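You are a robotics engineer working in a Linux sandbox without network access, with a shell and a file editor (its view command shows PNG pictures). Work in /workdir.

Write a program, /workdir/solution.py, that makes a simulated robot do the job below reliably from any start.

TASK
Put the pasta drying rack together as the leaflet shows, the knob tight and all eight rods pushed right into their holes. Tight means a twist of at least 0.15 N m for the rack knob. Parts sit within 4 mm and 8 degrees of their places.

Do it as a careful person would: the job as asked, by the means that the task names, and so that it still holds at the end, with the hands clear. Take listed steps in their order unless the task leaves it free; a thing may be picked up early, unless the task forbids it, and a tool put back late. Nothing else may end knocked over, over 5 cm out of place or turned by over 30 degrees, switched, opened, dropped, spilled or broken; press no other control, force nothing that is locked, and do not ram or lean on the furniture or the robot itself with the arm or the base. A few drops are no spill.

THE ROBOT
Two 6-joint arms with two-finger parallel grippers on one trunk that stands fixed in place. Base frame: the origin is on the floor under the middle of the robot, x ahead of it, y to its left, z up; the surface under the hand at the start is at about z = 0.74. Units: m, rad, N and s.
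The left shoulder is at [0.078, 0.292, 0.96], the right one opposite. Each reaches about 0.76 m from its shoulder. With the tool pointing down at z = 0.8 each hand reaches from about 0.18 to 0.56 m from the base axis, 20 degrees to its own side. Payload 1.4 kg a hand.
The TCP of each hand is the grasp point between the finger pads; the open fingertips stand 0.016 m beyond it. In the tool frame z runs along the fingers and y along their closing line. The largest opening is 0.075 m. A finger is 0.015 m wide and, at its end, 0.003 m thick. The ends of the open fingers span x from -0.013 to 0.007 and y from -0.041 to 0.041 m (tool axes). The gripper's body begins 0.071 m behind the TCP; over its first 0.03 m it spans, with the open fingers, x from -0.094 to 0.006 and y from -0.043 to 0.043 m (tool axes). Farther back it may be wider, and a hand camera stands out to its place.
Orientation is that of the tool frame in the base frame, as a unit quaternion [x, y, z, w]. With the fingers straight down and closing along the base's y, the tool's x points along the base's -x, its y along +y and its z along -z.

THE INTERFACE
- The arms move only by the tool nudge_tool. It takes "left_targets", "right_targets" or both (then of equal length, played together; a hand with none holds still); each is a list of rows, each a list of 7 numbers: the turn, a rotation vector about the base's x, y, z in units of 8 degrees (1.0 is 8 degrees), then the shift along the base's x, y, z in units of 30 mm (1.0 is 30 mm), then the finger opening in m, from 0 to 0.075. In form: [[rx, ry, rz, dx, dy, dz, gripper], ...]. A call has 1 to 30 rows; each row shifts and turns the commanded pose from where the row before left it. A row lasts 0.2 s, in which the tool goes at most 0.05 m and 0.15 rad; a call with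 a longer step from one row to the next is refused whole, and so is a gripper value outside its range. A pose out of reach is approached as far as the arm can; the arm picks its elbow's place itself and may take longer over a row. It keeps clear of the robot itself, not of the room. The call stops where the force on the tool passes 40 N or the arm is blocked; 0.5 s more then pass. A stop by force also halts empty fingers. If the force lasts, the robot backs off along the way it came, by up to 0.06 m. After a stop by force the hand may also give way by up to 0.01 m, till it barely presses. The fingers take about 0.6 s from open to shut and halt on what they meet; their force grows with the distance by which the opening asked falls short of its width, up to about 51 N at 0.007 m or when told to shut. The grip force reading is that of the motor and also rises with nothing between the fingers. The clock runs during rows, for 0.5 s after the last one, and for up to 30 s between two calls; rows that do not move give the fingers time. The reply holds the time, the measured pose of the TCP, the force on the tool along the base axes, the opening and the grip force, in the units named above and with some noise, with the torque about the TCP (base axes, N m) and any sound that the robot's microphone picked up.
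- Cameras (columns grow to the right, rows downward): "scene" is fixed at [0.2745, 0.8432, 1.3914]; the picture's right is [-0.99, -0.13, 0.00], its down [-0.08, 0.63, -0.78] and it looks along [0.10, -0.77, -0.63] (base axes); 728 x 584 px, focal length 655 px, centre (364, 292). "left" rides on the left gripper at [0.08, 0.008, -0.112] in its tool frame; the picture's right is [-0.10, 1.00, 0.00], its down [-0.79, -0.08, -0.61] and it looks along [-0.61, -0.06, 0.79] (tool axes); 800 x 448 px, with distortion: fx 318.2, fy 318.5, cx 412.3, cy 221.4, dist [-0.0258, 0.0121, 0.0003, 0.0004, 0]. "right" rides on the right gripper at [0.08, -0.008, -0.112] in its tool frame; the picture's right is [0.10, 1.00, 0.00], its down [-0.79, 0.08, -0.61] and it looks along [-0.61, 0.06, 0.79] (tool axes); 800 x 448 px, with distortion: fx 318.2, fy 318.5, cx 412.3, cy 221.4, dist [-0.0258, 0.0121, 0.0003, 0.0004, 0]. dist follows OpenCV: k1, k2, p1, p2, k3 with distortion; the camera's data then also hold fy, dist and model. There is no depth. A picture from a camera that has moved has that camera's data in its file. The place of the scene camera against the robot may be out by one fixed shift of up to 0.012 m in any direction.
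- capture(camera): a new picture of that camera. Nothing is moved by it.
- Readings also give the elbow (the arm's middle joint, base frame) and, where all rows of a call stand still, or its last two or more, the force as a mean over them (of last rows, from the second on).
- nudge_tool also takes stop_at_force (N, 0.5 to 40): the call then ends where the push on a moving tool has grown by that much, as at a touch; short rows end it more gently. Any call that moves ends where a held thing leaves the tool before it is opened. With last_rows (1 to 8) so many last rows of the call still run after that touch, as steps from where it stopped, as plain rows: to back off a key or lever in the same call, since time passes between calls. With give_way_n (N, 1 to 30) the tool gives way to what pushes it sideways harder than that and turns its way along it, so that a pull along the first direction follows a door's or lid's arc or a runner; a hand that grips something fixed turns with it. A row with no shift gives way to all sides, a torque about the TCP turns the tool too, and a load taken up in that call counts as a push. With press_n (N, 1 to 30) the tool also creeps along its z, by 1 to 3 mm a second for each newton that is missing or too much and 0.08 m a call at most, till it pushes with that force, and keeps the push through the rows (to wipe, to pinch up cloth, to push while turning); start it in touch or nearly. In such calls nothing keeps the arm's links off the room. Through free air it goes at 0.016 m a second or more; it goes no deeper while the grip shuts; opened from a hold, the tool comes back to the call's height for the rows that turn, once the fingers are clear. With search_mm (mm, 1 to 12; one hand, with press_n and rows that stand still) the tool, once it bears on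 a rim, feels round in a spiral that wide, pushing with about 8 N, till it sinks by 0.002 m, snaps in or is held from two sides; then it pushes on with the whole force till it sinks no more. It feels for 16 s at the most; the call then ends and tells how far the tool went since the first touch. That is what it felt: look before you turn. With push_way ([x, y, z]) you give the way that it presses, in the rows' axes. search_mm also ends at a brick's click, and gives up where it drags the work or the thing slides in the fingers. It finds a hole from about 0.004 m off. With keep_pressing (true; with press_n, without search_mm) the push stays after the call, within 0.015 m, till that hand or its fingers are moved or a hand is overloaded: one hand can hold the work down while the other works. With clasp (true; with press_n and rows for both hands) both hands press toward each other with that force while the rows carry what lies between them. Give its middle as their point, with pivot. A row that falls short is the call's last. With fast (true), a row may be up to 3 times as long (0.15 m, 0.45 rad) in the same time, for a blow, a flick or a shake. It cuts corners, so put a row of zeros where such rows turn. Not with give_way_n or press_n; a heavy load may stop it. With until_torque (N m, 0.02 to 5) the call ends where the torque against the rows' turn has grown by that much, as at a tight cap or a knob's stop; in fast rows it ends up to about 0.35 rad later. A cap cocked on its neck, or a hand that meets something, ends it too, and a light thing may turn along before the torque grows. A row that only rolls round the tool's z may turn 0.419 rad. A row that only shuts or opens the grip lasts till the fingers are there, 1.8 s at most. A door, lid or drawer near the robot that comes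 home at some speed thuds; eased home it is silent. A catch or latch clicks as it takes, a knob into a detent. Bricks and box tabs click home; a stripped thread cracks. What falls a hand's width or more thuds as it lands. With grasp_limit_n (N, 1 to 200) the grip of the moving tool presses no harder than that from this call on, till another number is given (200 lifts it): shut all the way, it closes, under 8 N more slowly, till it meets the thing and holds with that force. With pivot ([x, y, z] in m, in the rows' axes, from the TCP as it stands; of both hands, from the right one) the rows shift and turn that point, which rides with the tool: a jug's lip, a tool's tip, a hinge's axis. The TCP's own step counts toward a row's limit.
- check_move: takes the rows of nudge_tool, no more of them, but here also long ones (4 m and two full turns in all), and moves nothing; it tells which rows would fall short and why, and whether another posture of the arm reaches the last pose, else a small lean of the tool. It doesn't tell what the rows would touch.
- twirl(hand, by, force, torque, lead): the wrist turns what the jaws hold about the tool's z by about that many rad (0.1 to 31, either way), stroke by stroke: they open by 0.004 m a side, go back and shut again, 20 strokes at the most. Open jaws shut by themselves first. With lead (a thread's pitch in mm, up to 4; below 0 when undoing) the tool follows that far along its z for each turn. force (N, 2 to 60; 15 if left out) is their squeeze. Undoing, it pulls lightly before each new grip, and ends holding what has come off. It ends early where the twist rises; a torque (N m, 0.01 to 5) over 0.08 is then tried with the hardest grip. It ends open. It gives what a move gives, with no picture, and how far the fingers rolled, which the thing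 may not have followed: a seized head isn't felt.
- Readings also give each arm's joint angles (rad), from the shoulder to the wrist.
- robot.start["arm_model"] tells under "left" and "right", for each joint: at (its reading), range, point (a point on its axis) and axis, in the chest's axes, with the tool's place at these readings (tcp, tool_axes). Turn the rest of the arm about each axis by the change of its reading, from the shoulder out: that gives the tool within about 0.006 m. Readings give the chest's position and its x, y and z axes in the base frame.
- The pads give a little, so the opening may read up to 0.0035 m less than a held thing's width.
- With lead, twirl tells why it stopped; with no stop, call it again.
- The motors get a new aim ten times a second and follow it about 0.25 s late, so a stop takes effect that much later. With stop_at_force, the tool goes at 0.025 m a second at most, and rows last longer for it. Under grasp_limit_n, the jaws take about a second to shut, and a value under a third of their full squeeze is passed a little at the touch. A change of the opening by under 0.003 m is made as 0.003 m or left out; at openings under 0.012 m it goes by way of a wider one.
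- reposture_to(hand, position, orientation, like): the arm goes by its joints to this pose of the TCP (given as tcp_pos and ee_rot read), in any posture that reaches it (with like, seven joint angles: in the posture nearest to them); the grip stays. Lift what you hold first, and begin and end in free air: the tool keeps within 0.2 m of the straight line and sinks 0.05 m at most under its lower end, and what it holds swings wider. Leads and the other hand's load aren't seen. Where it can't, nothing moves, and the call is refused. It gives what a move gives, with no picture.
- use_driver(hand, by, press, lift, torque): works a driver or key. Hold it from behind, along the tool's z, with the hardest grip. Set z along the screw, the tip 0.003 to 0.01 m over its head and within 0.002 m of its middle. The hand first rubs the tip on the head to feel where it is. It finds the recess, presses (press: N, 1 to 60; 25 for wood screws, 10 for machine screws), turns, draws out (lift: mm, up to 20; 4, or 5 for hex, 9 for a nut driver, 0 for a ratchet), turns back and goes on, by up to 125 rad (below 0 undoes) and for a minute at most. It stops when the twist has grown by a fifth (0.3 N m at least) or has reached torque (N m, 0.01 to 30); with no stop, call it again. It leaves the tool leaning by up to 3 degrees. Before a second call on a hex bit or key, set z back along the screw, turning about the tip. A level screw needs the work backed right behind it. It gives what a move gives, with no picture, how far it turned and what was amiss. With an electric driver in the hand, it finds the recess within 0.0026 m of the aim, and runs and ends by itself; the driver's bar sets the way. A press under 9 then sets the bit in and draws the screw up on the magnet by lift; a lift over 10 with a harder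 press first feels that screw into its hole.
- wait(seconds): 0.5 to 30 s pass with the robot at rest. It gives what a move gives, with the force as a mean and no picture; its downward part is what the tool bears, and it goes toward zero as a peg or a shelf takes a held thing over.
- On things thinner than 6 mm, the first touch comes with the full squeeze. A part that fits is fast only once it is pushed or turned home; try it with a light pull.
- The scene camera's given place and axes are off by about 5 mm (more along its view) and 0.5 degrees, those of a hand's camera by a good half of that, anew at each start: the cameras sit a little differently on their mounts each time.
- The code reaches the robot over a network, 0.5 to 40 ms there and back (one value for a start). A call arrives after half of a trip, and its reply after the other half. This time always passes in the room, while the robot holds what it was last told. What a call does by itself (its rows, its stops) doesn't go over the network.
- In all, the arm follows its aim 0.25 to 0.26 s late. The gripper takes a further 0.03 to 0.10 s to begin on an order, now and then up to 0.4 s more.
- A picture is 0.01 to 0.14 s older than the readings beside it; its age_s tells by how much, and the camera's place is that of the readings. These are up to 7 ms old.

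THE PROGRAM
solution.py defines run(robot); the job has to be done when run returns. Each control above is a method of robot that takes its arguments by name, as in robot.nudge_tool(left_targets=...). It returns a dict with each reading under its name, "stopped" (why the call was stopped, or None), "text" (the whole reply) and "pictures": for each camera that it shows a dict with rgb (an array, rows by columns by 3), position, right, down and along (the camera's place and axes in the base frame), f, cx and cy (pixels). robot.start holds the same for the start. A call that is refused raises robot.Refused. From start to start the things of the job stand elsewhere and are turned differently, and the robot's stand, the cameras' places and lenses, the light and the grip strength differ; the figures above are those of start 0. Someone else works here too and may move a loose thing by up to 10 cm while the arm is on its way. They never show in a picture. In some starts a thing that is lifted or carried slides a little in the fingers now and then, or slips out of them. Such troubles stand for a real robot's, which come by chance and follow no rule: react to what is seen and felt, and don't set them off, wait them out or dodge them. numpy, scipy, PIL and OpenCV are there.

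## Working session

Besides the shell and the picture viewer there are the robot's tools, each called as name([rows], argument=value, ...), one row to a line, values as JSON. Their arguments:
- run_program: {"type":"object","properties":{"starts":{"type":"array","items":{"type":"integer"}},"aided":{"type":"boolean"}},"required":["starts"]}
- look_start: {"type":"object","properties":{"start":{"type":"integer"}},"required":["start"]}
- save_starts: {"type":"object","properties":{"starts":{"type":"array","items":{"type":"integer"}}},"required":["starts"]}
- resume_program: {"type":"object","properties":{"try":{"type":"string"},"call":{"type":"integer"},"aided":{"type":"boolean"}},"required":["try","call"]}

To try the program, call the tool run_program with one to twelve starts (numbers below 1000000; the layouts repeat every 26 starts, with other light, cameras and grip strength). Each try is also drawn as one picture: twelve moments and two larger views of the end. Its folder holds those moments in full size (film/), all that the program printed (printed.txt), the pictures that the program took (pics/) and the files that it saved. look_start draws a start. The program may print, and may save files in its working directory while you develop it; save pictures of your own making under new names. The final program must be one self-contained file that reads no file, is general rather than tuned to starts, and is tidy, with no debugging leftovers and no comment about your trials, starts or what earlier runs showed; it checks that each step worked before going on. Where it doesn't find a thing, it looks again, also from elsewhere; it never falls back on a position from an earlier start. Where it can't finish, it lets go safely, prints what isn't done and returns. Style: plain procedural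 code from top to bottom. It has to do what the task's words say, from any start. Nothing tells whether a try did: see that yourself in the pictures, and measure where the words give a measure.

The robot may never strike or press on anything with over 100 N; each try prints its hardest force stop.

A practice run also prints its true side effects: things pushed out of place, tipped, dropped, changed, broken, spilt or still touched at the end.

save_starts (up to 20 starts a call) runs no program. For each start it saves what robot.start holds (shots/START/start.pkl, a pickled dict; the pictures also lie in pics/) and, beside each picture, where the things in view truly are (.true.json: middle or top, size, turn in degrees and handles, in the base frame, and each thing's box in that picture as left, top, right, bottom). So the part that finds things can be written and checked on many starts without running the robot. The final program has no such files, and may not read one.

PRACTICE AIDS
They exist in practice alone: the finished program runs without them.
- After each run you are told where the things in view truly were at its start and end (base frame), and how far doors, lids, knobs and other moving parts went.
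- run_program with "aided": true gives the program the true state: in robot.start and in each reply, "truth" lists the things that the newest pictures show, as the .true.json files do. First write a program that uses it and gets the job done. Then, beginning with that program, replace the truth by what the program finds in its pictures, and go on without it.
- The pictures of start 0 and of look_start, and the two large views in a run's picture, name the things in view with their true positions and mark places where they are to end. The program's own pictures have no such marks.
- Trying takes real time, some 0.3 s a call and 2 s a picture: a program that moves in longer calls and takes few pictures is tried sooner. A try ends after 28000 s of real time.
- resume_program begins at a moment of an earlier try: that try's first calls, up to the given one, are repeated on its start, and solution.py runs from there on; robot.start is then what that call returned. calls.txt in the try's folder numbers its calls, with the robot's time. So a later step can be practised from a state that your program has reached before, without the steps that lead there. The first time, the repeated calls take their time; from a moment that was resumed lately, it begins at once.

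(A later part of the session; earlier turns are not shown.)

```bash
cd /workdir && cat src/shapes.py src/vision.py
```

```text
# ---------------------------------------------------------------- shapes of the parts

TABLE = 0.74
HUB_HALF, ROD_HALF = 0.0293, 0.07
POST_SHOULDER, POST_COLLAR, POST_NECK, POST_HEAD, POST_END = -0.1073, 0.0417, 0.0985, 0.1227, 0.135


def solid(corners):
    """The half-spaces of a convex body, repeated to a fixed count."""
    planes = ConvexHull(np.array(corners, float)).equations
    return np.resize(planes[np.unique(planes.round(5) + 0.0, axis=0, return_index=True)[1]], (10, 4))


def ring(half, z, angle=0.0, count=4):
    a = angle + (np.arange(count) + 0.5) * 2 * np.pi / count
    r = half / np.cos(np.pi / count)
    return np.column_stack([r * np.cos(a), r * np.sin(a), np.full(count, z)])


def new_shape(colour, boxes):
    return {"colour": colour, "boxes": np.array(boxes, float), "edges": [], "solids": [], "lathe": []}


def add_edge(shape, a, b, normal_1, normal_2):
    a, b = np.array(a, float), np.array(b, float)
    count = max(1, int(np.linalg.norm(b - a) / 0.0035))
    for i in range(count):
        shape["edges"].append(np.concatenate([a + (b - a) * (i + 1) / (count + 1), unit(b - a), unit(normal_1), unit(normal_2)]))


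def add_rim(shape, corners, face, bevel=0.0, hole=False):
    """The edges round a flat face, or round a hole in it."""
    for a, b in zip(corners, np.roll(corners, -1, 0)):
        add_edge(shape, a, b, face, face if hole else unit((a + b) / 2 - corners.mean(0)) + bevel * face)


def add_block(shape, half, bottom, top, angle=0.0, ends=(True, True)):
    low, high = ring(half, bottom, angle), ring(half, top, angle)
    shape["solids"].append(solid(np.vstack([low, high])))
    for i in range(4):
        R = rz(angle + i * np.pi / 2)
        add_edge(shape, low[i], high[i], R[:, 0], R[:, 1])
    if ends[0]:
        add_rim(shape, low, -UP)
    if ends[1]:
        add_rim(shape, high, UP)


def add_lathe(shape, profile):
    """A turned surface, from (radius, height) pairs that run upwards."""
    for (r0, z0), (r1, z1) in zip(profile, profile[1:]):
        count = max(1, int(np.hypot(r1 - r0, z1 - z0) / 0.003))
        for f in (np.arange(count) + 0.5) / count:
            shape["lathe"].append([r0 + f * (r1 - r0), z0 + f * (z1 - z0), *unit([z1 - z0, r0 - r1])])


def finished(shape):
    shape["edges"] = np.reshape(shape["edges"], (-1, 12))
    shape["lathe"] = np.reshape(shape["lathe"], (-1, 4))
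    shape["solids"] = np.array(shape["solids"])
    balls = []
    for box in shape["boxes"]:
        radius = box[3:].min()
        spans = [np.linspace(radius - h, h - radius, int(np.ceil(h / radius * 1.2 - 0.3))) for h in box[3:]]
        balls += [[box[0] + x, box[1] + y, box[2] + z, radius] for x in spans[0] for y in spans[1] for z in spans[2]]
    shape["balls"] = np.array(balls)
    return shape


def hub_shape(colour, bore):
    shape = new_shape(colour, [[0, 0, 0, HUB_HALF, HUB_HALF, 0.012]])
    add_block(shape, HUB_HALF, -0.012, 0.012)
    add_rim(shape, ring(bore, 0.012), UP, hole=True)
    for k in range(4):
        R = rz(k * np.pi / 2) @ ry(np.pi / 2)
        add_rim(shape, ring(0.0062, HUB_HALF, count=12) @ R.T, R[:, 2], hole=True)
    return finished(shape)


def spacer_shape():
    shape = new_shape("white", [[0, 0, 0, 0.014, 0.014, 0.017]])
    add_block(shape, 0.014, -0.017, 0.017)
    add_rim(shape, ring(0.0086, 0.017), UP, hole=True)
    return finished(shape)


def knob_shape():
    shape = new_shape("brown", [[0, 0, 0, 0.016, 0.016, 0.016]])
    add_lathe(shape, [(0.0138, -0.016), (0.0138, -0.002)])
    add_lathe(shape, [(0.016 * np.cos(a), 0.005 + 0.011 * np.sin(a)) for a in np.linspace(-0.3, 1.5, 12)])
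    add_rim(shape, ring(0.0138, -0.016, count=24), -UP)
    shape["solids"].append(solid(np.vstack([ring(0.0125, -0.016, count=8), ring(0.0125, 0.009, count=8)])))
    return finished(shape)


def bar_shape(notch_up):
    shape = new_shape("wood", [[0, 0, 0, 0.12, 0.02, 0.014]])
    w, h, n, c = 0.02, 0.014, 0.0203, 0.002
    arm = [(0.07, h), (0.12, -0.002), (0.12, -h)]
    half = [(n, 0), (n, h - c), (n + c, h)] + arm if notch_up else arm + [(n + c, -h), (n, c - h), (n, 0)]
    profile = np.array(half + [(-x, z) for x, z in half[::-1]])
    ahead = np.roll(profile, -1, 0)
    normals = [unit([a[1] - b[1], 0, b[0] - a[0]]) for a, b in zip(profile, ahead)]
    for i, (a, b) in enumerate(zip(profile, ahead)):
        for s in (-1, 1):
            add_edge(shape, (a[0], s * w, a[1]), (b[0], s * w, b[1]), normals[i], (0, s, 0))
        if abs(a[0]) != 0.07:
            add_edge(shape, (a[0], -w, a[1]), (a[0], w, a[1]), normals[i], normals[i - 1])
    far = -h if notch_up else h
    for s in (-1, 1):
        shape["solids"].append(solid([(s * x, y, z) for x, z in half + [(n, far)] for y in (-w, w)]))
    shape["solids"].append(solid([(x, y, z) for x in (-n - c, n + c) for y in (-w, w) for z in (0, far)]))
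    add_rim(shape, ring(0.0083, 0 if notch_up else h), UP, hole=True)
    return finished(shape)


def post_shape():
    shape = new_shape("wood", [[0, 0, -0.0328, 0.013, 0.013, 0.0745], [0, 0, 0, 0.008, 0.008, POST_END]])
    add_block(shape, 0.008, 0.002 - POST_END, POST_SHOULDER, ends=(True, False))
    add_rim(shape, ring(0.006, -POST_END), -UP, bevel=1.0)
    add_block(shape, 0.013, POST_SHOULDER, POST_COLLAR)
    add_block(shape, 0.008, POST_COLLAR, POST_NECK, ends=(False, True))
    add_block(shape, 0.0055, POST_NECK, POST_HEAD, np.pi / 4, ends=(False, True))
    return finished(shape)


def rod_shape():
    """A rod along its own z."""
    shape = new_shape("wood", [[0, 0, 0, 0.005, 0.005, ROD_HALF]])
    r, c = 0.005, 0.0016
    add_lathe(shape, [(r, c - ROD_HALF), (r, ROD_HALF - c)])
    for s in (-1, 1):
        add_rim(shape, ring(r - c, s * ROD_HALF, count=10), s * UP, bevel=1.0)
        corners = ring(r, s * (ROD_HALF - c), count=10)
        for a, b in zip(corners, np.roll(corners, 1, 0)):
            out = unit((a + b) * [1, 1, 0])
            add_edge(shape, a, b, out, out + s * UP)
    shape["solids"].append(solid(np.vstack([ring(0.0043, c - ROD_HALF, count=8), ring(0.0043, ROD_HALF - c, count=8)])))
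    return finished(shape)


@lru_cache(maxsize=None)
def gripper_solids(width):
    """What the fingers and the gripper's body can hide, in the tool frame."""
    finger = [(-0.007, 0, 0.016), (0.006, 0, 0.016), (-0.007, 0.003, 0.016), (0.006, 0.003, 0.016),
              (0.007, 0, -0.068), (-0.074, 0, -0.068), (0.007, 0.03, -0.068), (-0.074, 0.03, -0.068)]
    bodies = [solid([(x, s * (width / 2 + y), z) for x, y, z in finger]) for s in (-1, 1)]
    return np.array(bodies + [solid([(x, y, z) for x in (-0.096, 0.007) for y in (-0.046, 0.046) for z in (-0.062, -0.105)])])


LOWER, UPPER, POST, RED, SPACER, GREEN, KNOB = ("lower foot bar", "upper foot bar", "rack post", "red hub",
                                                "white spacer", "green hub", "rack knob")
RODS = ["drying rod %d" % (i + 1) for i in range(8)]
SHAPES = {LOWER: bar_shape(True), UPPER: bar_shape(False), POST: post_shape(), RED: hub_shape("red", 0.0083),
          SPACER: spacer_shape(), GREEN: hub_shape("green", 0.0059), KNOB: knob_shape(), **dict.fromkeys(RODS, rod_shape())}


# ---------------------------------------------------------------- pictures

def project(pic, X):
    """Pixels of points given in the camera's frame."""
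    k1, k2, p1, p2, k3 = pic.get("dist", np.zeros(5))
    z = np.maximum(X[..., 2], 0.01)
    x, y = X[..., 0] / z, X[..., 1] / z
    r2 = np.minimum(x * x + y * y, 4.0)
    k = 1 + r2 * (k1 + r2 * (k2 + r2 * k3))
    return np.stack([pic["cx"] + pic["f"] * (x * k + 2 * p1 * x * y + p2 * (r2 + 2 * x * x)),
                     pic["cy"] + pic.get("fy", pic["f"]) * (y * k + p1 * (r2 + 2 * y * y) + 2 * p2 * x * y)], -1)


def stated_pose(pic):
    u, _, v = np.linalg.svd(np.array([pic["right"], pic["down"], pic["along"]]).T)
    return pose(pic["position"], u @ v)


def in_frame(pic, P, uv, border=5):
    h, w = pic["rgb"].shape[:2]
    return (P[..., 2] > 0.03) & (uv[..., 0] > border) & (uv[..., 0] < w - 1 - border) & (uv[..., 1] > border) & (uv[..., 1] < h - 1 - border)


def lookup(image, uv):
    return cv2.remap(image, uv.astype(np.float32), None, cv2.INTER_LINEAR, borderMode=cv2.BORDER_REPLICATE)


def ramp(x, zero, one):
    return np.clip((x - zero) / (one - zero), 0, 1)


def tints(rgb):
    """Per pixel: red against blue, green against both, and lightness, all as logarithms."""
    L = np.log(cv2.GaussianBlur(rgb.astype(np.float32), (0, 0), 0.8) + 4)
    return np.dstack([L[..., 0] - L[..., 2], L[..., 1] - (L[..., 0] + L[..., 2]) / 2, L.mean(2)])


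def colour_maps(tint):
    """How much each pixel looks like each material, from its tint relative to the table's."""
    u, v, light = tint[..., 0], tint[..., 1], tint[..., 2]
    warm = ramp(u, 0.25, 0.45) * ramp(v, -0.22, -0.12) * ramp(v, 0.3, 0.2)
    maps = {"red": ramp(v, -0.15, -0.3) * ramp(u, 0.4, 0.6),
            "green": ramp(v, 0.18, 0.35) * ramp(u, 0.5, 0.3),
            "wood": warm * ramp(v, -0.01, 0.035) * ramp(light, -1.1, -0.6),
            "brown": warm * ramp(v, 0.06, 0.02) * ramp(light, 0.2, -0.2),
            "white": ramp(u, 0.04, 0.12) * ramp(u, 0.48, 0.38) * ramp(np.abs(v), 0.12, 0.06) * ramp(light, -0.5, -0.2),
            "table": ramp(np.abs(u), 0.14, 0.07) * ramp(np.abs(v), 0.1, 0.05) * ramp(np.abs(light), 0.9, 0.6)}
    return {name: m.astype(np.float32) for name, m in maps.items()}


def outline(shape, eye):
    """The edge samples that face an eye in the shape's frame: point, tangent, way out, and whether on the silhouette."""
    E = shape["edges"]
    sight = eye - E[:, :3]
    sight /= np.linalg.norm(sight, axis=1, keepdims=True)
    facing = np.column_stack([(sight * E[:, 6:9]).sum(1), (sight * E[:, 9:12]).sum(1)])
    keep = facing.max(1) > 0.12
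    X, tangent, out, rim = E[keep, :3], E[keep, 3:6], (E[:, 6:9] + E[:, 9:12])[keep], facing[keep].min(1) < 0.06
    r, z, nr, nz = shape["lathe"].T
    c = (r + nz / nr * (z - eye[2])) / (np.hypot(eye[0], eye[1]) + 1e-9)
    ok = np.abs(c) < 0.95
    for s in (-1, 1) if ok.any() else ():
        a = np.arctan2(eye[1], eye[0]) + s * np.arccos(c[ok])
        P = np.column_stack([r[ok] * np.cos(a), r[ok] * np.sin(a), z[ok]])
        normal = np.column_stack([nr[ok] * np.cos(a), nr[ok] * np.sin(a), nz[ok]])
        along = np.cross(normal, eye - P)
        X, out, rim = np.vstack([X, P]), np.vstack([out, normal]), np.concatenate([rim, np.ones(len(P), bool)])
        tangent = np.vstack([tangent, along / np.linalg.norm(along, axis=1, keepdims=True)])
    return X, tangent, out, rim


def behind_solids(P, solids, grow):
    """Which points are hidden by convex bodies, all in the camera's frame."""
    slope = solids[:, :, :3] @ P.T
    t = (grow - solids[:, :, 3:]) / np.where(np.abs(slope) < 1e-9, 1e-9, slope)
    enter = np.where(slope <= -1e-9, t, 0).max(1)
    leave = np.where(slope > -1e-9, t, 1).min(1)
    return (np.maximum(enter, 0) < np.minimum(leave, 1)).any(0)


def behind_balls(P, balls):
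    reach = np.linalg.norm(P, axis=1) + 1e-9
    along = balls[:, :3] @ P.T / reach
    aside = (balls[:, :3] ** 2).sum(1)[:, None] - along ** 2
    return ((aside < balls[:, 3:] ** 2) & (along > 0.01) & (along < reach)).any(0)


def edge_samples(pic, shape, T, solids, balls):
    """The visible edge samples of a shape whose pose in the camera's frame is T."""
    X, tangent, out, rim = outline(shape, inv(T)[:3, 3])
    P = apply(T, X)
    uv = project(pic, P)
    along = project(pic, P + 1e-3 * tangent @ T[:3, :3].T) - uv
    size = np.linalg.norm(along, axis=1) + 1e-9
    keep = in_frame(pic, P, uv) & (size * P[:, 2] > 2e-4 * pic["f"])
    keep[keep] = ~behind_solids(P[keep], shape["solids"] @ inv(T), -2e-4)
    keep[keep] = ~(behind_solids(P[keep], solids, 0.001) | behind_balls(P[keep], balls))
    normal = np.column_stack([along[:, 1], -along[:, 0]]) / size[:, None]
    outward = ((project(pic, P + 1e-3 * out @ T[:3, :3].T) - uv) * normal).sum(1)
    normal[outward < 0] *= -1
    return {"X": X[keep], "uv": uv[keep], "normal": normal[keep], "rim": rim[keep], "weight": np.minimum(1, 0.7 * size[keep])}


def find_edges(pic, colour, S, reach):
    """Adds to each sample the four likeliest edges along its normal: their offsets and merits."""
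    count = len(S["uv"])
    k = np.arange(-reach - 4, reach + 4.1, 0.5)
    along = np.column_stack([-S["normal"][:, 1], S["normal"][:, 0]])
    at = S["uv"][:, None, None] + k[:, None] * S["normal"][:, None, None] + np.arange(-2, 3)[:, None, None] * along[:, None, None]
    at = at.reshape(count * 5, len(k), 2).astype(np.float32)
    profile = cv2.remap(pic["smooth"], at, None, cv2.INTER_CUBIC, borderMode=cv2.BORDER_REPLICATE).reshape(count, 5, -1, 3).mean(1)
    likeness = lookup(pic["maps"][colour], at).reshape(count, 5, -1).mean(1)
    slope = np.pad(np.linalg.norm(profile[:, 2:] - profile[:, :-2], axis=2), ((0, 0), (1, 1)))
    mid, before, after = slope[:, 8:-8], slope[:, 7:-9], slope[:, 9:-7]
    inside, outside = np.maximum(likeness[:, 3:-13], likeness[:, 5:-11]), likeness[:, 14:-2]
    as_rim = (0.05 + 0.95 * inside) * (1 - 0.5 * outside)
    as_crease = 0.05 + 0.55 * np.minimum(1, 2 * np.minimum(inside, outside) + 0.5 * np.maximum(inside, outside))
    merit = ((mid > before) & (mid >= after)) * mid ** 2 / (mid ** 2 + 25) * np.where(S["rim"][:, None], as_rim, as_crease)
    offset = k[8:-8] + 0.25 * (after - before) / np.maximum(2 * mid - before - after, 1e-6) + 0.15 * S["rim"][:, None]
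    best = np.argsort(-merit, 1)[:, :4]
    S["offset"], S["merit"] = np.take_along_axis(offset, best, 1), np.take_along_axis(merit, best, 1)


def edge_rows(pic, S, T):
    """How far each sample lies along its normal under the pose T, and how that changes with a twist of the shape."""
    P = apply(T, S["X"])
    uv = project(pic, P)
    g = np.column_stack([((project(pic, P + 1e-5 * T[:3, i]) - uv) * S["normal"]).sum(1) for i in range(3)]) / 1e-5
    return ((uv - S["uv"]) * S["normal"]).sum(1), np.hstack([g, np.cross(S["X"], g)])


def match_edges(S, now, spread):
    """For each sample, the way to its edge and the trust in that."""
    gap = S["offset"] - now[:, None]
    w = S["merit"] * np.exp(-0.5 * (gap / np.reshape(spread, (-1, 1))) ** 2)
    total = w.sum(1)
    return (w * gap).sum(1) / np.maximum(total, 1e-9), np.minimum(total, 1) * total / (total + 0.05)
```

```bash
cd /workdir && cat src/belief.py src/finding.py src/motion.py
```

```text
# ---------------------------------------------------------------- what is known: one Kalman filter for arms, cameras and parts

STIFFNESS = np.array([80.0, 80.0, 80.0, 10.0, 10.0, 10.0])
OFFSET, FLEX, PLAY, BACKLASH, SLACK, STAND, MOUNT, LENGTH = (slice(0, 6), slice(6, 12), slice(12, 18), slice(18, 24),
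                                                             slice(24, 30), slice(30, 36), slice(36, 42), slice(42, 44))
SLACK_SIZE = np.array([1.2, 0.8, 0.8, 1.5, 1.5, 1.5]) * 1e-3
ARM_DOUBT = np.concatenate([[0.02, 0.025, 0.025, 0.06, 0.05, 0.04], [0.002, 0.002, 0.003, 0.008, 0.008, 0.005],
                            [0, 0, 0, 0.003, 0.002, 0.001], [0.002, 0, 0, 0.001, 0.001, 0.001], SLACK_SIZE,
                            [0.006] * 3 + [0.015] * 3, [0.002] * 3 + [0.006] * 3, [0.001] * 2])
NAMES = ["scene"] + list(SHAPES)
SLOT = {hand: slice(44 * i, 44 * i + 44) for i, hand in enumerate(SIDE)}
SLOT.update({name: slice(88 + 6 * i, 94 + 6 * i) for i, name in enumerate(NAMES)})
SIZE = 88 + 6 * len(NAMES)

ARMS = {}
THINGS = {}
WORLD = {}


def moved(T, twist):
    return T @ pose(twist[:3], turn(twist[3:]))


def skew(v):
    return np.array([[0, -v[2], v[1]], [v[2], 0, -v[0]], [-v[1], v[0], 0]])


def adjoint(T):
    A = np.zeros((6, 6))
    A[:3, :3] = A[3:, 3:] = T[:3, :3]
    A[:3, 3:] = skew(T[:3, 3]) @ T[:3, :3]
    return A


def weight_torque(hand, q):
    points, axes, T = chain(hand, q)
    centres = np.array([points[1], points[1:3].mean(0), points[2:4].mean(0), 0.3 * points[3] + 0.7 * points[4],
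                        points[4] + 0.03 * T[:3, 2], points[4] + 0.09 * T[:3, 2]])
    weights = 9.81 * np.array([0, 1.24, 0.85, 0.46, 0.35, 0.55])
    lever = np.array([weights[j:] @ (centres[j:] - points[j]) for j in range(6)])
    return lever[:, 0] * axes[:, 1] - lever[:, 1] * axes[:, 0]


def error_terms(hand, q):
    """The matrix that turns an arm's error figures into the difference between true and read joint angles."""
    arm = ARMS[hand]
    torque = weight_torque(hand, q) + arm["load"]
    sag = torque - [0, 9, 4.2, 0, 0, 0]
    return np.hstack([np.diag(d) for d in (np.ones(6), sag, np.tanh(torque / 0.06), arm["way"], np.ones(6))])


def true_joints(hand, q):
    return q + error_terms(hand, q) @ ARMS[hand]["errors"][:30]


def stand_pose(hand):
    return moved(np.eye(4), ARMS[hand]["errors"][STAND])


def tool_state(hand, q=None):
    """The true pose of the tool, and its twist in the base frame for each figure of the filter."""
    q = ARMS[hand]["q"] if q is None else q
    errors, terms = ARMS[hand]["errors"], error_terms(hand, q)
    points, axes, T = chain(hand, q + terms @ errors[:30])
    links = np.array([unit(points[2] - points[1]), unit(points[3] - points[2])]).T
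    J = np.zeros((6, SIZE))
    part = J[:, SLOT[hand]]
    part[:, :30] = adjoint(stand_pose(hand)) @ np.vstack([np.cross(points, axes).T, axes.T]) @ terms
    part[:, STAND] = np.eye(6)
    part[:3, LENGTH] = links
    return stand_pose(hand) @ shifted(T, links @ errors[LENGTH]), J


def tool_pose(hand, q=None):
    return tool_state(hand, q)[0]


def joints_for(hand, T):
    """The joint readings at which the tool truly has the pose T, and the room left to the limits."""
    aim = inv(stand_pose(hand)) @ T
    ideal, room = solve_arm(hand, aim)
    points = chain(hand, ideal)[0]
    stretch = np.array([unit(points[2] - points[1]), unit(points[3] - points[2])]).T @ ARMS[hand]["errors"][LENGTH]
    ideal, room = solve_arm(hand, shifted(aim, -stretch))
    q = 2 * ideal - true_joints(hand, ideal)
    q = q + ideal - true_joints(hand, q)
    straight = 3 * (1 - np.cos(max(0.0, min(q[2], ideal[2]) - np.arctan2(FOREARM[1], FOREARM[0]))))
    return q, min((q - LOW).min(), (HIGH - q).min(), straight if room > -0.3 else room)


def state(name):
    """The pose of a hand or a thing, and its twist in the base frame for each figure of the filter."""
    if name in SIDE:
        return tool_state(name)
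    thing = THINGS[name]
    T, J = state(thing["parent"]) if thing["parent"] else (np.eye(4), np.zeros((6, SIZE)))
    T = T @ thing["T"]
    J[:, SLOT[name]] += adjoint(T)
    return T, J


def where(name):
    if name in SIDE:
        return tool_pose(name)
    parent = THINGS[name]["parent"]
    return where(parent) @ THINGS[name]["T"] if parent else THINGS[name]["T"].copy()


def mount_pose(hand):
    return moved(ARMS[hand]["mount"], ARMS[hand]["errors"][MOUNT])


def camera_state(pic):
    if pic["camera"] == "scene":
        return state("scene")
    hand = pic["camera"]
    T, J = tool_state(hand)
    T = T @ mount_pose(hand)
    J[:, SLOT[hand]][:, MOUNT] += adjoint(T)
    return T, J


def carrier(name):
    """The hand that carries a thing, or None."""
    while name and name not in SIDE:
        name = THINGS[name]["parent"]
    return name


def loosen(name, doubt, axes=None):
    """Adds doubt about a thing's pose: three shifts and three turns, along the given axes or the base's."""
    R = where(name)[:3, :3].T @ (np.eye(3) if axes is None else axes)
    A = adjoint(pose(R=R))
    WORLD["P"][SLOT[name], SLOT[name]] += A @ np.diag(np.square(doubt)) @ A.T


def put(name, T, doubt, parent=None, axes=None):
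    """Starts afresh on a thing, at the pose T in its parent's frame."""
    THINGS[name] = {"T": T.copy(), "parent": parent}
    WORLD["P"][SLOT[name], :] = WORLD["P"][:, SLOT[name]] = 0
    loosen(name, doubt, axes)


def hand_over(name, parent):
    """From now on the thing moves with another parent; what is known about it is kept."""
    T, J = state(name)
    base, K = state(parent) if parent else (np.eye(4), 0)
    A, P = adjoint(inv(T)) @ (J - K), WORLD["P"]
    rows = A @ P
    P[SLOT[name], :], P[:, SLOT[name]] = rows, rows.T
    P[SLOT[name], SLOT[name]] = rows @ A.T
    THINGS[name] = {"T": inv(base) @ T, "parent": parent}


def snapshot():
    return {hand: ARMS[hand]["errors"] for hand in SIDE}, {name: thing["T"] for name, thing in THINGS.items()}


def restore(saved, change=np.zeros(SIZE)):
    for hand, errors in saved[0].items():
        ARMS[hand]["errors"] = errors + change[SLOT[hand]]
    for name, T in saved[1].items():
        THINGS[name]["T"] = moved(T, change[SLOT[name]])


def note_joints(hand, q):
    """Takes in new joint readings; the part of the arm's error that follows no rule fades as the joints move."""
    arm, P = ARMS[hand], WORLD["P"]
    step = q - arm["q"]
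    arm["way"] = np.clip(arm["way"] + step / 0.003, -1, 1)
    arm["q"] = q
    keep = np.exp(-np.abs(step).sum() / 1.2)
    index = np.arange(SIZE)[SLOT[hand]][SLACK]
    arm["errors"] = arm["errors"].copy()
    arm["errors"][SLACK] *= keep
    P[index, :] *= keep
    P[:, index] *= keep
    P[index, index] += (1 - keep ** 2) * SLACK_SIZE ** 2


def develop(pic, camera):
    """Adds the smoothed picture and its colour maps; colours are judged against the table's, as this camera sees it."""
    pic = dict(pic, camera=camera)
    tint = tints(pic["rgb"])
    C = camera_state(pic)[0]
    grid = np.array([(x, y, TABLE) for x in np.arange(0.38, 0.64, 0.01) for y in np.arange(-0.5, 0.5, 0.01)])
    P = apply(inv(C), grid)
    uv = project(pic, P)
    seen = in_frame(pic, P, uv)
    solids, balls = screens(pic, C, [])
    seen[seen] = ~(behind_solids(P[seen], solids, 0.004) | behind_balls(P[seen], balls))
    if seen.sum() > 150:
        values = lookup(tint, uv[seen][None])[0]
        values = values[values[:, 0] < np.percentile(values[:, 0], 30) + 0.05]
        WORLD["table tint"].setdefault(camera, []).append(np.median(values, 0))
    known = WORLD["table tint"].get(camera, [np.array([-0.2, 0.0, 4.5])])
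    pic["smooth"] = cv2.GaussianBlur(pic["rgb"].astype(np.float32), (0, 0), 0.6)
    pic["maps"] = colour_maps(tint - np.median(known, 0))
    return pic


def screens(pic, C, names):
    """The convex bodies and balls, in the camera's frame, that can hide things: the robot and the named parts."""
    solids, balls = [TRUNK_SOLID[None] @ C], []
    for hand in SIDE:
        solids.append(gripper_solids(round(ARMS[hand]["width"], 3)) @ inv(tool_pose(hand)) @ C)
        if hand != pic["camera"]:
            centres, radii = arm_balls(hand, ARMS[hand]["q"][None], 0.0)
            balls.append(np.column_stack([apply(inv(C), centres[0]), radii])[FINGER_BALLS:])
    solids += [SHAPES[name]["solids"] @ inv(where(name)) @ C for name in names]
    return np.vstack(solids), np.vstack(balls)


def view_of(pic, names):
    """The visible edge samples of the named things, as they are believed to lie."""
    C = camera_state(pic)[0]
    solids, balls = screens(pic, C, [])
    poses = {name: inv(C) @ where(name) for name in THINGS if name in SHAPES}
    bodies = {name: SHAPES[name]["solids"] @ inv(T) for name, T in poses.items()}
    found = {}
    for name in names:
        sight = unit(poses[name][:3, 3])
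        near = [bodies[n] for n, T in poses.items() if n != name and np.linalg.norm(np.cross(T[:3, 3], sight)) < 0.28]
        S = edge_samples(pic, SHAPES[name], poses[name], np.vstack([solids] + near), balls)
        if S["weight"].sum() > 5:
            found[name] = S
    return found


def relative_state(pic, names):
    """The things' poses in the camera's frame, and their own twists for each figure of the filter."""
    C, K = camera_state(pic)
    states = [state(name) for name in names]
    return [inv(C) @ T for T, _ in states], np.vstack([adjoint(inv(T)) @ (J - K) for T, J in states])


def fit_picture(pic, names):
    """Bends the belief until the named things' edges lie on the picture's.

    Returns how well each thing agrees (0 to 1) and the covariance that would follow."""
    saved, P = snapshot(), WORLD["P"]
    change, shrink = np.zeros(SIZE), 1.0
    names = list(view_of(pic, names))
    if not names:
        return {}, P
    count = len(names)
    poses, A = relative_state(pic, names)
    floor = np.concatenate([np.square([6e-4 * max(T[2, 3], 0.15)] * 3 + [0.002] * 3) for T in poses])
    first = A @ P @ A.T
    own = np.zeros(6 * count)
    for _ in range(9):
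        views = view_of(pic, names)
        poses, A = relative_state(pic, names)
        prior = A @ P @ A.T + np.diag(floor)
        start = A @ change + own
        twist = own.copy()
        widest = 0.0
        for i, name in enumerate(names):
            if name in views:
                S, k = views[name], slice(6 * i, 6 * i + 6)
                J = edge_rows(pic, S, poses[i])[1]
                S["spread"] = np.clip(shrink * np.minimum(1.5 * np.sqrt(np.abs(((J @ first[k, k]) * J).sum(1))) + 1, 24), 0.8, None)
                widest = max(widest, S["spread"].max())
                find_edges(pic, SHAPES[name]["colour"], S, int(2 * S["spread"].max() + 2))
        for _ in range(3):
            H, pull = np.zeros((6 * count, 6 * count)), np.zeros(6 * count)
            for i, name in enumerate(names):
                if name in views:
                    S, k = views[name], slice(6 * i, 6 * i + 6)
                    now, S["J"] = edge_rows(pic, S, moved(poses[i], twist[k]))
                    gap, S["trust"] = match_edges(S, now, S["spread"])
                    w = S["trust"] * S["weight"] / S["spread"] ** 2 * np.where(S["rim"], 1, np.minimum(1, 2 / S["spread"]))
                    H[k, k], pull[k] = S["J"].T @ (S["J"] * w[:, None]), S["J"].T @ (w * gap)
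            gain = np.linalg.inv(np.eye(6 * count) + H @ prior)
            force = gain @ (pull + H @ (start + twist - own))
            twist = prior @ force - start + own
        change, own = P @ A.T @ force, floor * force
        restore(saved, change)
        if widest < 0.81:
            break
        shrink *= 0.6
    AP = A @ P
    after = P - AP.T @ gain @ H @ AP
    return {name: agreement(S) for name, S in views.items()}, (after + after.T) / 2


def agreement(S):
    """The share of a thing's edges that were found, with an eye on the direction in which the fewest were."""
    found = np.minimum(1, S["trust"] / np.where(S["rim"], 0.45, 0.3))
    weight = S["weight"] * np.where(S["rim"], 1, 0.5)
    n = S["normal"]
    spare = 1.5 * np.eye(2)
    least = eigh(n.T @ (n * (weight * found)[:, None]) + 0.7 * spare, n.T @ (n * weight[:, None]) + spare, eigvals_only=True)[0]
    return float(np.sqrt(max(least, 0) * (weight @ found) / weight.sum()))


def measure(pic, names, need=0.62):
    """Updates the belief from the things that the picture agrees with, and returns each one's agreement."""
    saved, scores = snapshot(), {}
    while names:
        now, P = fit_picture(pic, names)
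        scores.update(now)
        names = [name for name in now if now[name] >= need]
        if len(names) == len(now):
            WORLD["P"] = P
            break
        restore(saved)
    return scores


def doubt_between(name, other, point):
    """The covariance, in the base's axes, of where a point and the turn of one thing lie against another."""
    J = state(name)[1] - (state(other)[1] if other else 0)
    A = adjoint(pose(-np.asarray(point))) @ J
    return A @ WORLD["P"] @ A.T


# ---------------------------------------------------------------- the robot's body

TRUNK_BOXES = [(pose([0.05, 0, 0.83]), np.array([0.125, 0.44, 0.032])), (pose([-0.03, 0, 1.3]), np.array([0.04, 0.04, 0.5]))]
TRUNK_SOLID = solid([(x, y, z) for x in (-0.075, 0.18) for y in (-0.445, 0.445) for z in (0.79, 0.862)])
FINGER = np.array([(-0.002, 0.002, 0.013, 0.003), (0.003, 0.002, 0.012, 0.003), (0.002, 0.003, 0.003, 0.004), (-0.01, 0.003, 0.002, 0.004),
                   (0.001, 0.005, -0.012, 0.006), (-0.018, 0.005, -0.012, 0.006), (-0.002, 0.009, -0.032, 0.01), (-0.028, 0.009, -0.032, 0.01),
                   (-0.007, 0.015, -0.057, 0.015), (-0.033, 0.015, -0.057, 0.015), (-0.058, 0.015, -0.06, 0.015)])
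FINGER_BALLS = 2 * len(FINGER)
PALM = np.array([(x, y, -0.085, 0.019) for x in (-0.011, -0.044, -0.077) for y in (-0.027, 0, 0.027)]
                + [(-0.044, 0, -0.125, 0.036), (-0.044, 0, -0.166, 0.038), (0.0, 0, -0.125, 0.011), (0.02, 0, -0.122, 0.011),
                   (0.04, 0, -0.12, 0.011), (0.06, 0, -0.118, 0.011), (0.082, 0, -0.115, 0.023)])


def arm_balls(hand, Q, width, extra=np.zeros((0, 4))):
    """Balls that cover the arm, and extra ones in the tool frame, for each row of joint readings: centres and radii."""
    middle = Q[len(Q) // 2]
    Q = Q + true_joints(hand, middle) - middle
    fingers = [FINGER * [1, s, 1, 1] + [0, s * width / 2, 0, 0] for s in (-1, 1)]
    local = np.vstack(fingers + [PALM, extra])
    centres = []
    for q in Q:
        points, axes, T = chain(hand, q)
        bulge = SIDE[hand] * axes[4]
        links = [points[4] + 0.055 * bulge, (points[3] + points[4]) / 2 + 0.04 * bulge, points[3]]
        links += [points[2] + (points[3] - points[2]) * f for f in (0.8, 0.6, 0.4, 0.2, 0)]
        links += [points[1] + (points[2] - points[1]) * f for f in (0.8, 0.6, 0.4)]
        centres.append(np.vstack([apply(T, local[:, :3]), links]))
    radii = np.concatenate([local[:, 3], [0.038, 0.036, 0.042, 0.04, 0.042, 0.045, 0.055, 0.055, 0.048, 0.04, 0.038]])
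    return apply(stand_pose(hand), centres), radii


# ---------------------------------------------------------------- finding things on the table

CELL = 0.002
FIELD_X, FIELD_Y = np.arange(0.16, 0.92, CELL), np.arange(-0.68, 0.68, CELL)
ON_TABLE = np.array([1, 1, 0, 0, 0, 1])
ROD_ON_REST = 0.019


def lying(name):
    """The ways in which a part lies about: height of its middle, its turn, half length and width, and yaw symmetry."""
    if name in (LOWER, UPPER):
        return [(0.014, np.eye(3), 0.118, 0.02, np.pi)]
    if name == POST:
        return [(0.013, ry(np.pi / 2), 0.128, 0.012, 2 * np.pi)]
    if name in (RED, GREEN):
        return [(0.012, np.eye(3), HUB_HALF, HUB_HALF, np.pi / 2)]
    if name == SPACER:
        return [(0.017, np.eye(3), 0.015, 0.015, np.pi / 2)]
    if name == KNOB:
        return [(0.016, np.eye(3), 0.015, 0.015, 0.0)]
    return [(ROD_ON_REST, ry(np.pi / 2), ROD_HALF, 0.005, np.pi)]


def top_view(pic, colour, height):
    """A colour map laid on a level plane; rows run along the base's x, columns along its y."""
    x, y = np.meshgrid(FIELD_X, FIELD_Y, indexing="ij")
    P = apply(inv(camera_state(pic)[0]), np.dstack([x, y, np.full_like(x, TABLE + height)]))
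    uv = project(pic, P)
    return lookup(pic["maps"][colour], uv) * in_frame(pic, P, uv, 1).astype(np.float32)


def likely_places(pic, name, way, count):
    """The places (x, y, yaw) where a patch of the part's colour and size lies."""
    height, _, length, width, period = way
    image = top_view(pic, SHAPES[name]["colour"], height)
    if name in (SPACER, KNOB):
        surround = 0.7 * image + 0.5 * (1 - top_view(pic, "table", height))
    else:
        surround = image
    span = np.arange(-int((length + 0.035) / CELL), int((length + 0.035) / CELL) + 1) * CELL
    x, y = np.meshgrid(span, span, indexing="ij")
    yaws = np.arange(0, min(period, np.pi) - 0.01, min(0.26, 0.8 * width / length + 0.02)) if period else [0.0]
    scores = []
    for yaw in yaws:
        beyond = np.maximum(np.abs(x * np.cos(yaw) + y * np.sin(yaw)) - length, np.abs(y * np.cos(yaw) - x * np.sin(yaw)) - width)
        inner, outer = (beyond < 0).astype(np.float32), ((beyond > 0.6 * width) & (beyond < 0.6 * width + 0.012)).astype(np.float32)
        scores.append(cv2.filter2D(image, -1, inner / inner.sum()) - cv2.filter2D(surround, -1, outer / outer.sum()))
    best, turn_index = np.max(scores, 0), np.argmax(scores, 0)
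    x, y = np.meshgrid(FIELD_X, FIELD_Y, indexing="ij")
    places = []
    while len(places) < count and best.max() > 0.2:
        i, j = np.unravel_index(best.argmax(), best.shape)
        yaw, dx, dy = yaws[turn_index[i, j]], x - FIELD_X[i], y - FIELD_Y[j]
        places.append((FIELD_X[i], FIELD_Y[j], yaw))
        best[(np.abs(dx * np.cos(yaw) + dy * np.sin(yaw)) < length + 0.02) & (np.abs(dy * np.cos(yaw) - dx * np.sin(yaw)) < width + 0.012)] = 0
    return places


def overlaps(name, T):
    """The known parts in whose room a part at T would lie."""
    balls = SHAPES[name]["balls"]
    centres = apply(T, balls[:, :3])
    return [other for other in THINGS if other in SHAPES and other != name
            and (box_distance(centres, part_boxes(other)) < 0.3 * balls[:, 3]).mean() > 0.15]


def try_place(pic, name, T, doubt):
    """Fits one part from a guess, the camera taken as it is believed; returns the agreement and the fitted pose."""
    P, before = WORLD["P"], THINGS.get(name)
    WORLD["P"] = np.zeros((SIZE, SIZE))
    put(name, T, doubt)
    score = fit_picture(pic, [name])[0].get(name, 0.0)
    T = where(name)
    S = view_of(pic, [name]).get(name)
    whole = outline(SHAPES[name], apply(inv(T), camera_state(pic)[0][:3, 3]))[0]
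    WORLD["P"] = P
    del THINGS[name]
    if before:
        THINGS[name] = before
    return (score * min(1.0, len(S["X"]) / len(whole) / 0.55) if S else 0.0), T


def search(pic, names, need=0.7):
    """Looks in one picture for parts whose places are not known, and enters those that it finds."""
    tries = []
    rods = [name for name in names if name in RODS]
    for name in [n for n in names if n not in RODS] + rods[:1]:
        for way in lying(name):
            for x, y, yaw in likely_places(pic, name, way, 12 if name in RODS else 4):
                for flip in (0, np.pi) if way[4] > np.pi else (0,):
                    T = pose([x, y, TABLE + way[0]], rz(yaw + flip) @ way[1])
                    if not overlaps(name, T):
                        score, T = try_place(pic, name, T, [0.006, 0.006, 0.001, 0.005, 0.005, 0.04 + 0.002 / way[2]])
                        T = pose([T[0, 3], T[1, 3], TABLE + way[0]], rz(yaw_of(T[:3, :3] @ way[1].T)) @ way[1])
                        tries.append((score, name, T, way))
    for score, name, T, way in sorted(tries, key=lambda t: -t[0] + 0.2 * (t[1] in RODS)):
        if name in RODS:
            name = next((rod for rod in rods if rod not in THINGS), name)
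        if score >= need and name not in THINGS and not overlaps(name, T):
            put(name, T, [0.008, 0.008, 0.0005 if name in RODS else 1e-4, 0.001, 0.001, 0.08 if way[4] else 0.0])
            WORLD["scores"][name] = score


def yaw_of(R):
    return np.arctan2(R[1, 0] - R[0, 1], R[0, 0] + R[1, 1])


def find_leaflet(pic):
    """The leaflet's card as a box: the leaning rectangle that best covers a patch of paper colour."""
    C = inv(camera_state(pic)[0])
    inner = [(0, y, z) for y in np.linspace(-0.205, 0.205, 9) for z in np.linspace(0.012, 0.29, 6)]
    outer = [(0, y, -0.015) for y in np.linspace(-0.2, 0.2, 15)] + [(0, y, z) for y in (-0.235, 0.235) for z in np.linspace(0.01, 0.15, 4)]
    places = np.array([(x, y, TABLE) for x in np.arange(0.5, 1.0, 0.01) for y in np.arange(-0.35, 0.35, 0.01)])
    best = (0.45, None)
    for yaw in np.radians(np.arange(-36, 37, 3)):
        R = rz(yaw) @ ry(np.pi / 6)
        P = apply(C, places[:, None] + np.array(inner + outer) @ R.T)
        uv = project(pic, P)
        seen = in_frame(pic, P, uv, 1)
        paper, table = lookup(pic["maps"]["white"], uv), lookup(pic["maps"]["table"], uv)
        score = np.where(seen, paper - table, 0.3)[:, :len(inner)].mean(1) * np.where(seen, table, 0.3)[:, len(inner):].mean(1)
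        if score.max() > best[0]:
            best = (score.max(), pose(places[score.argmax()] + R @ [0.05, 0, 0.15], R))
    return best


def part_boxes(name):
    T = where(name)
    return [(T @ pose(box[:3]), box[3:]) for box in SHAPES[name]["boxes"]]


def box_distance(points, boxes):
    """The signed distance from each point to the nearest of the boxes."""
    nearest = np.full(np.shape(points)[:-1], 1.0)
    for T, half in boxes:
        beyond = np.abs((points - T[:3, 3]) @ T[:3, :3]) - half
        nearest = np.minimum(nearest, np.linalg.norm(np.maximum(beyond, 0), axis=-1) + np.minimum(beyond.max(-1), 0))
    return nearest


# ---------------------------------------------------------------- moving

FRICTION = np.array([4.0, 10.0, 7.0, 6.0, 5.0, 5.0]) * 1e-3
OPEN = 0.075


def read_joints(reply, hand):
    """The joint readings, sharpened with the more finely given place of the TCP."""
    q = np.delete(np.array(reply[hand + "_joint angles"], float), 2)
    points, axes, T = chain(hand, q)
    J = np.cross(axes, T[:3, 3] - points).T
    return q + J.T @ np.linalg.solve(J @ J.T + 0.06 * np.eye(3), reply[hand + "_tcp_pos"] - T[:3, 3])


def begin(robot):
    start = robot.start
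    WORLD.update({"robot": robot, "P": np.zeros((SIZE, SIZE)), "table tint": {}, "scores": {}, "fixtures": {}})
    THINGS.clear()
    for hand in SIDE:
        q = read_joints(start, hand)
        ARMS[hand] = {"q": q, "aim": q.copy(), "errors": np.zeros(44), "way": np.zeros(6), "load": np.zeros(6),
                      "friction": FRICTION.copy(), "droop": np.zeros(6), "width": start[hand + "_grip_width"], "opening": OPEN,
                      "mount": inv(forward(hand, q)) @ stated_pose(start["pictures"][hand])}
        WORLD["P"][SLOT[hand], SLOT[hand]] = np.diag(ARM_DOUBT ** 2)
    put("scene", stated_pose(start["pictures"]["scene"]), [0.008] * 3 + [0.008] * 3)
```

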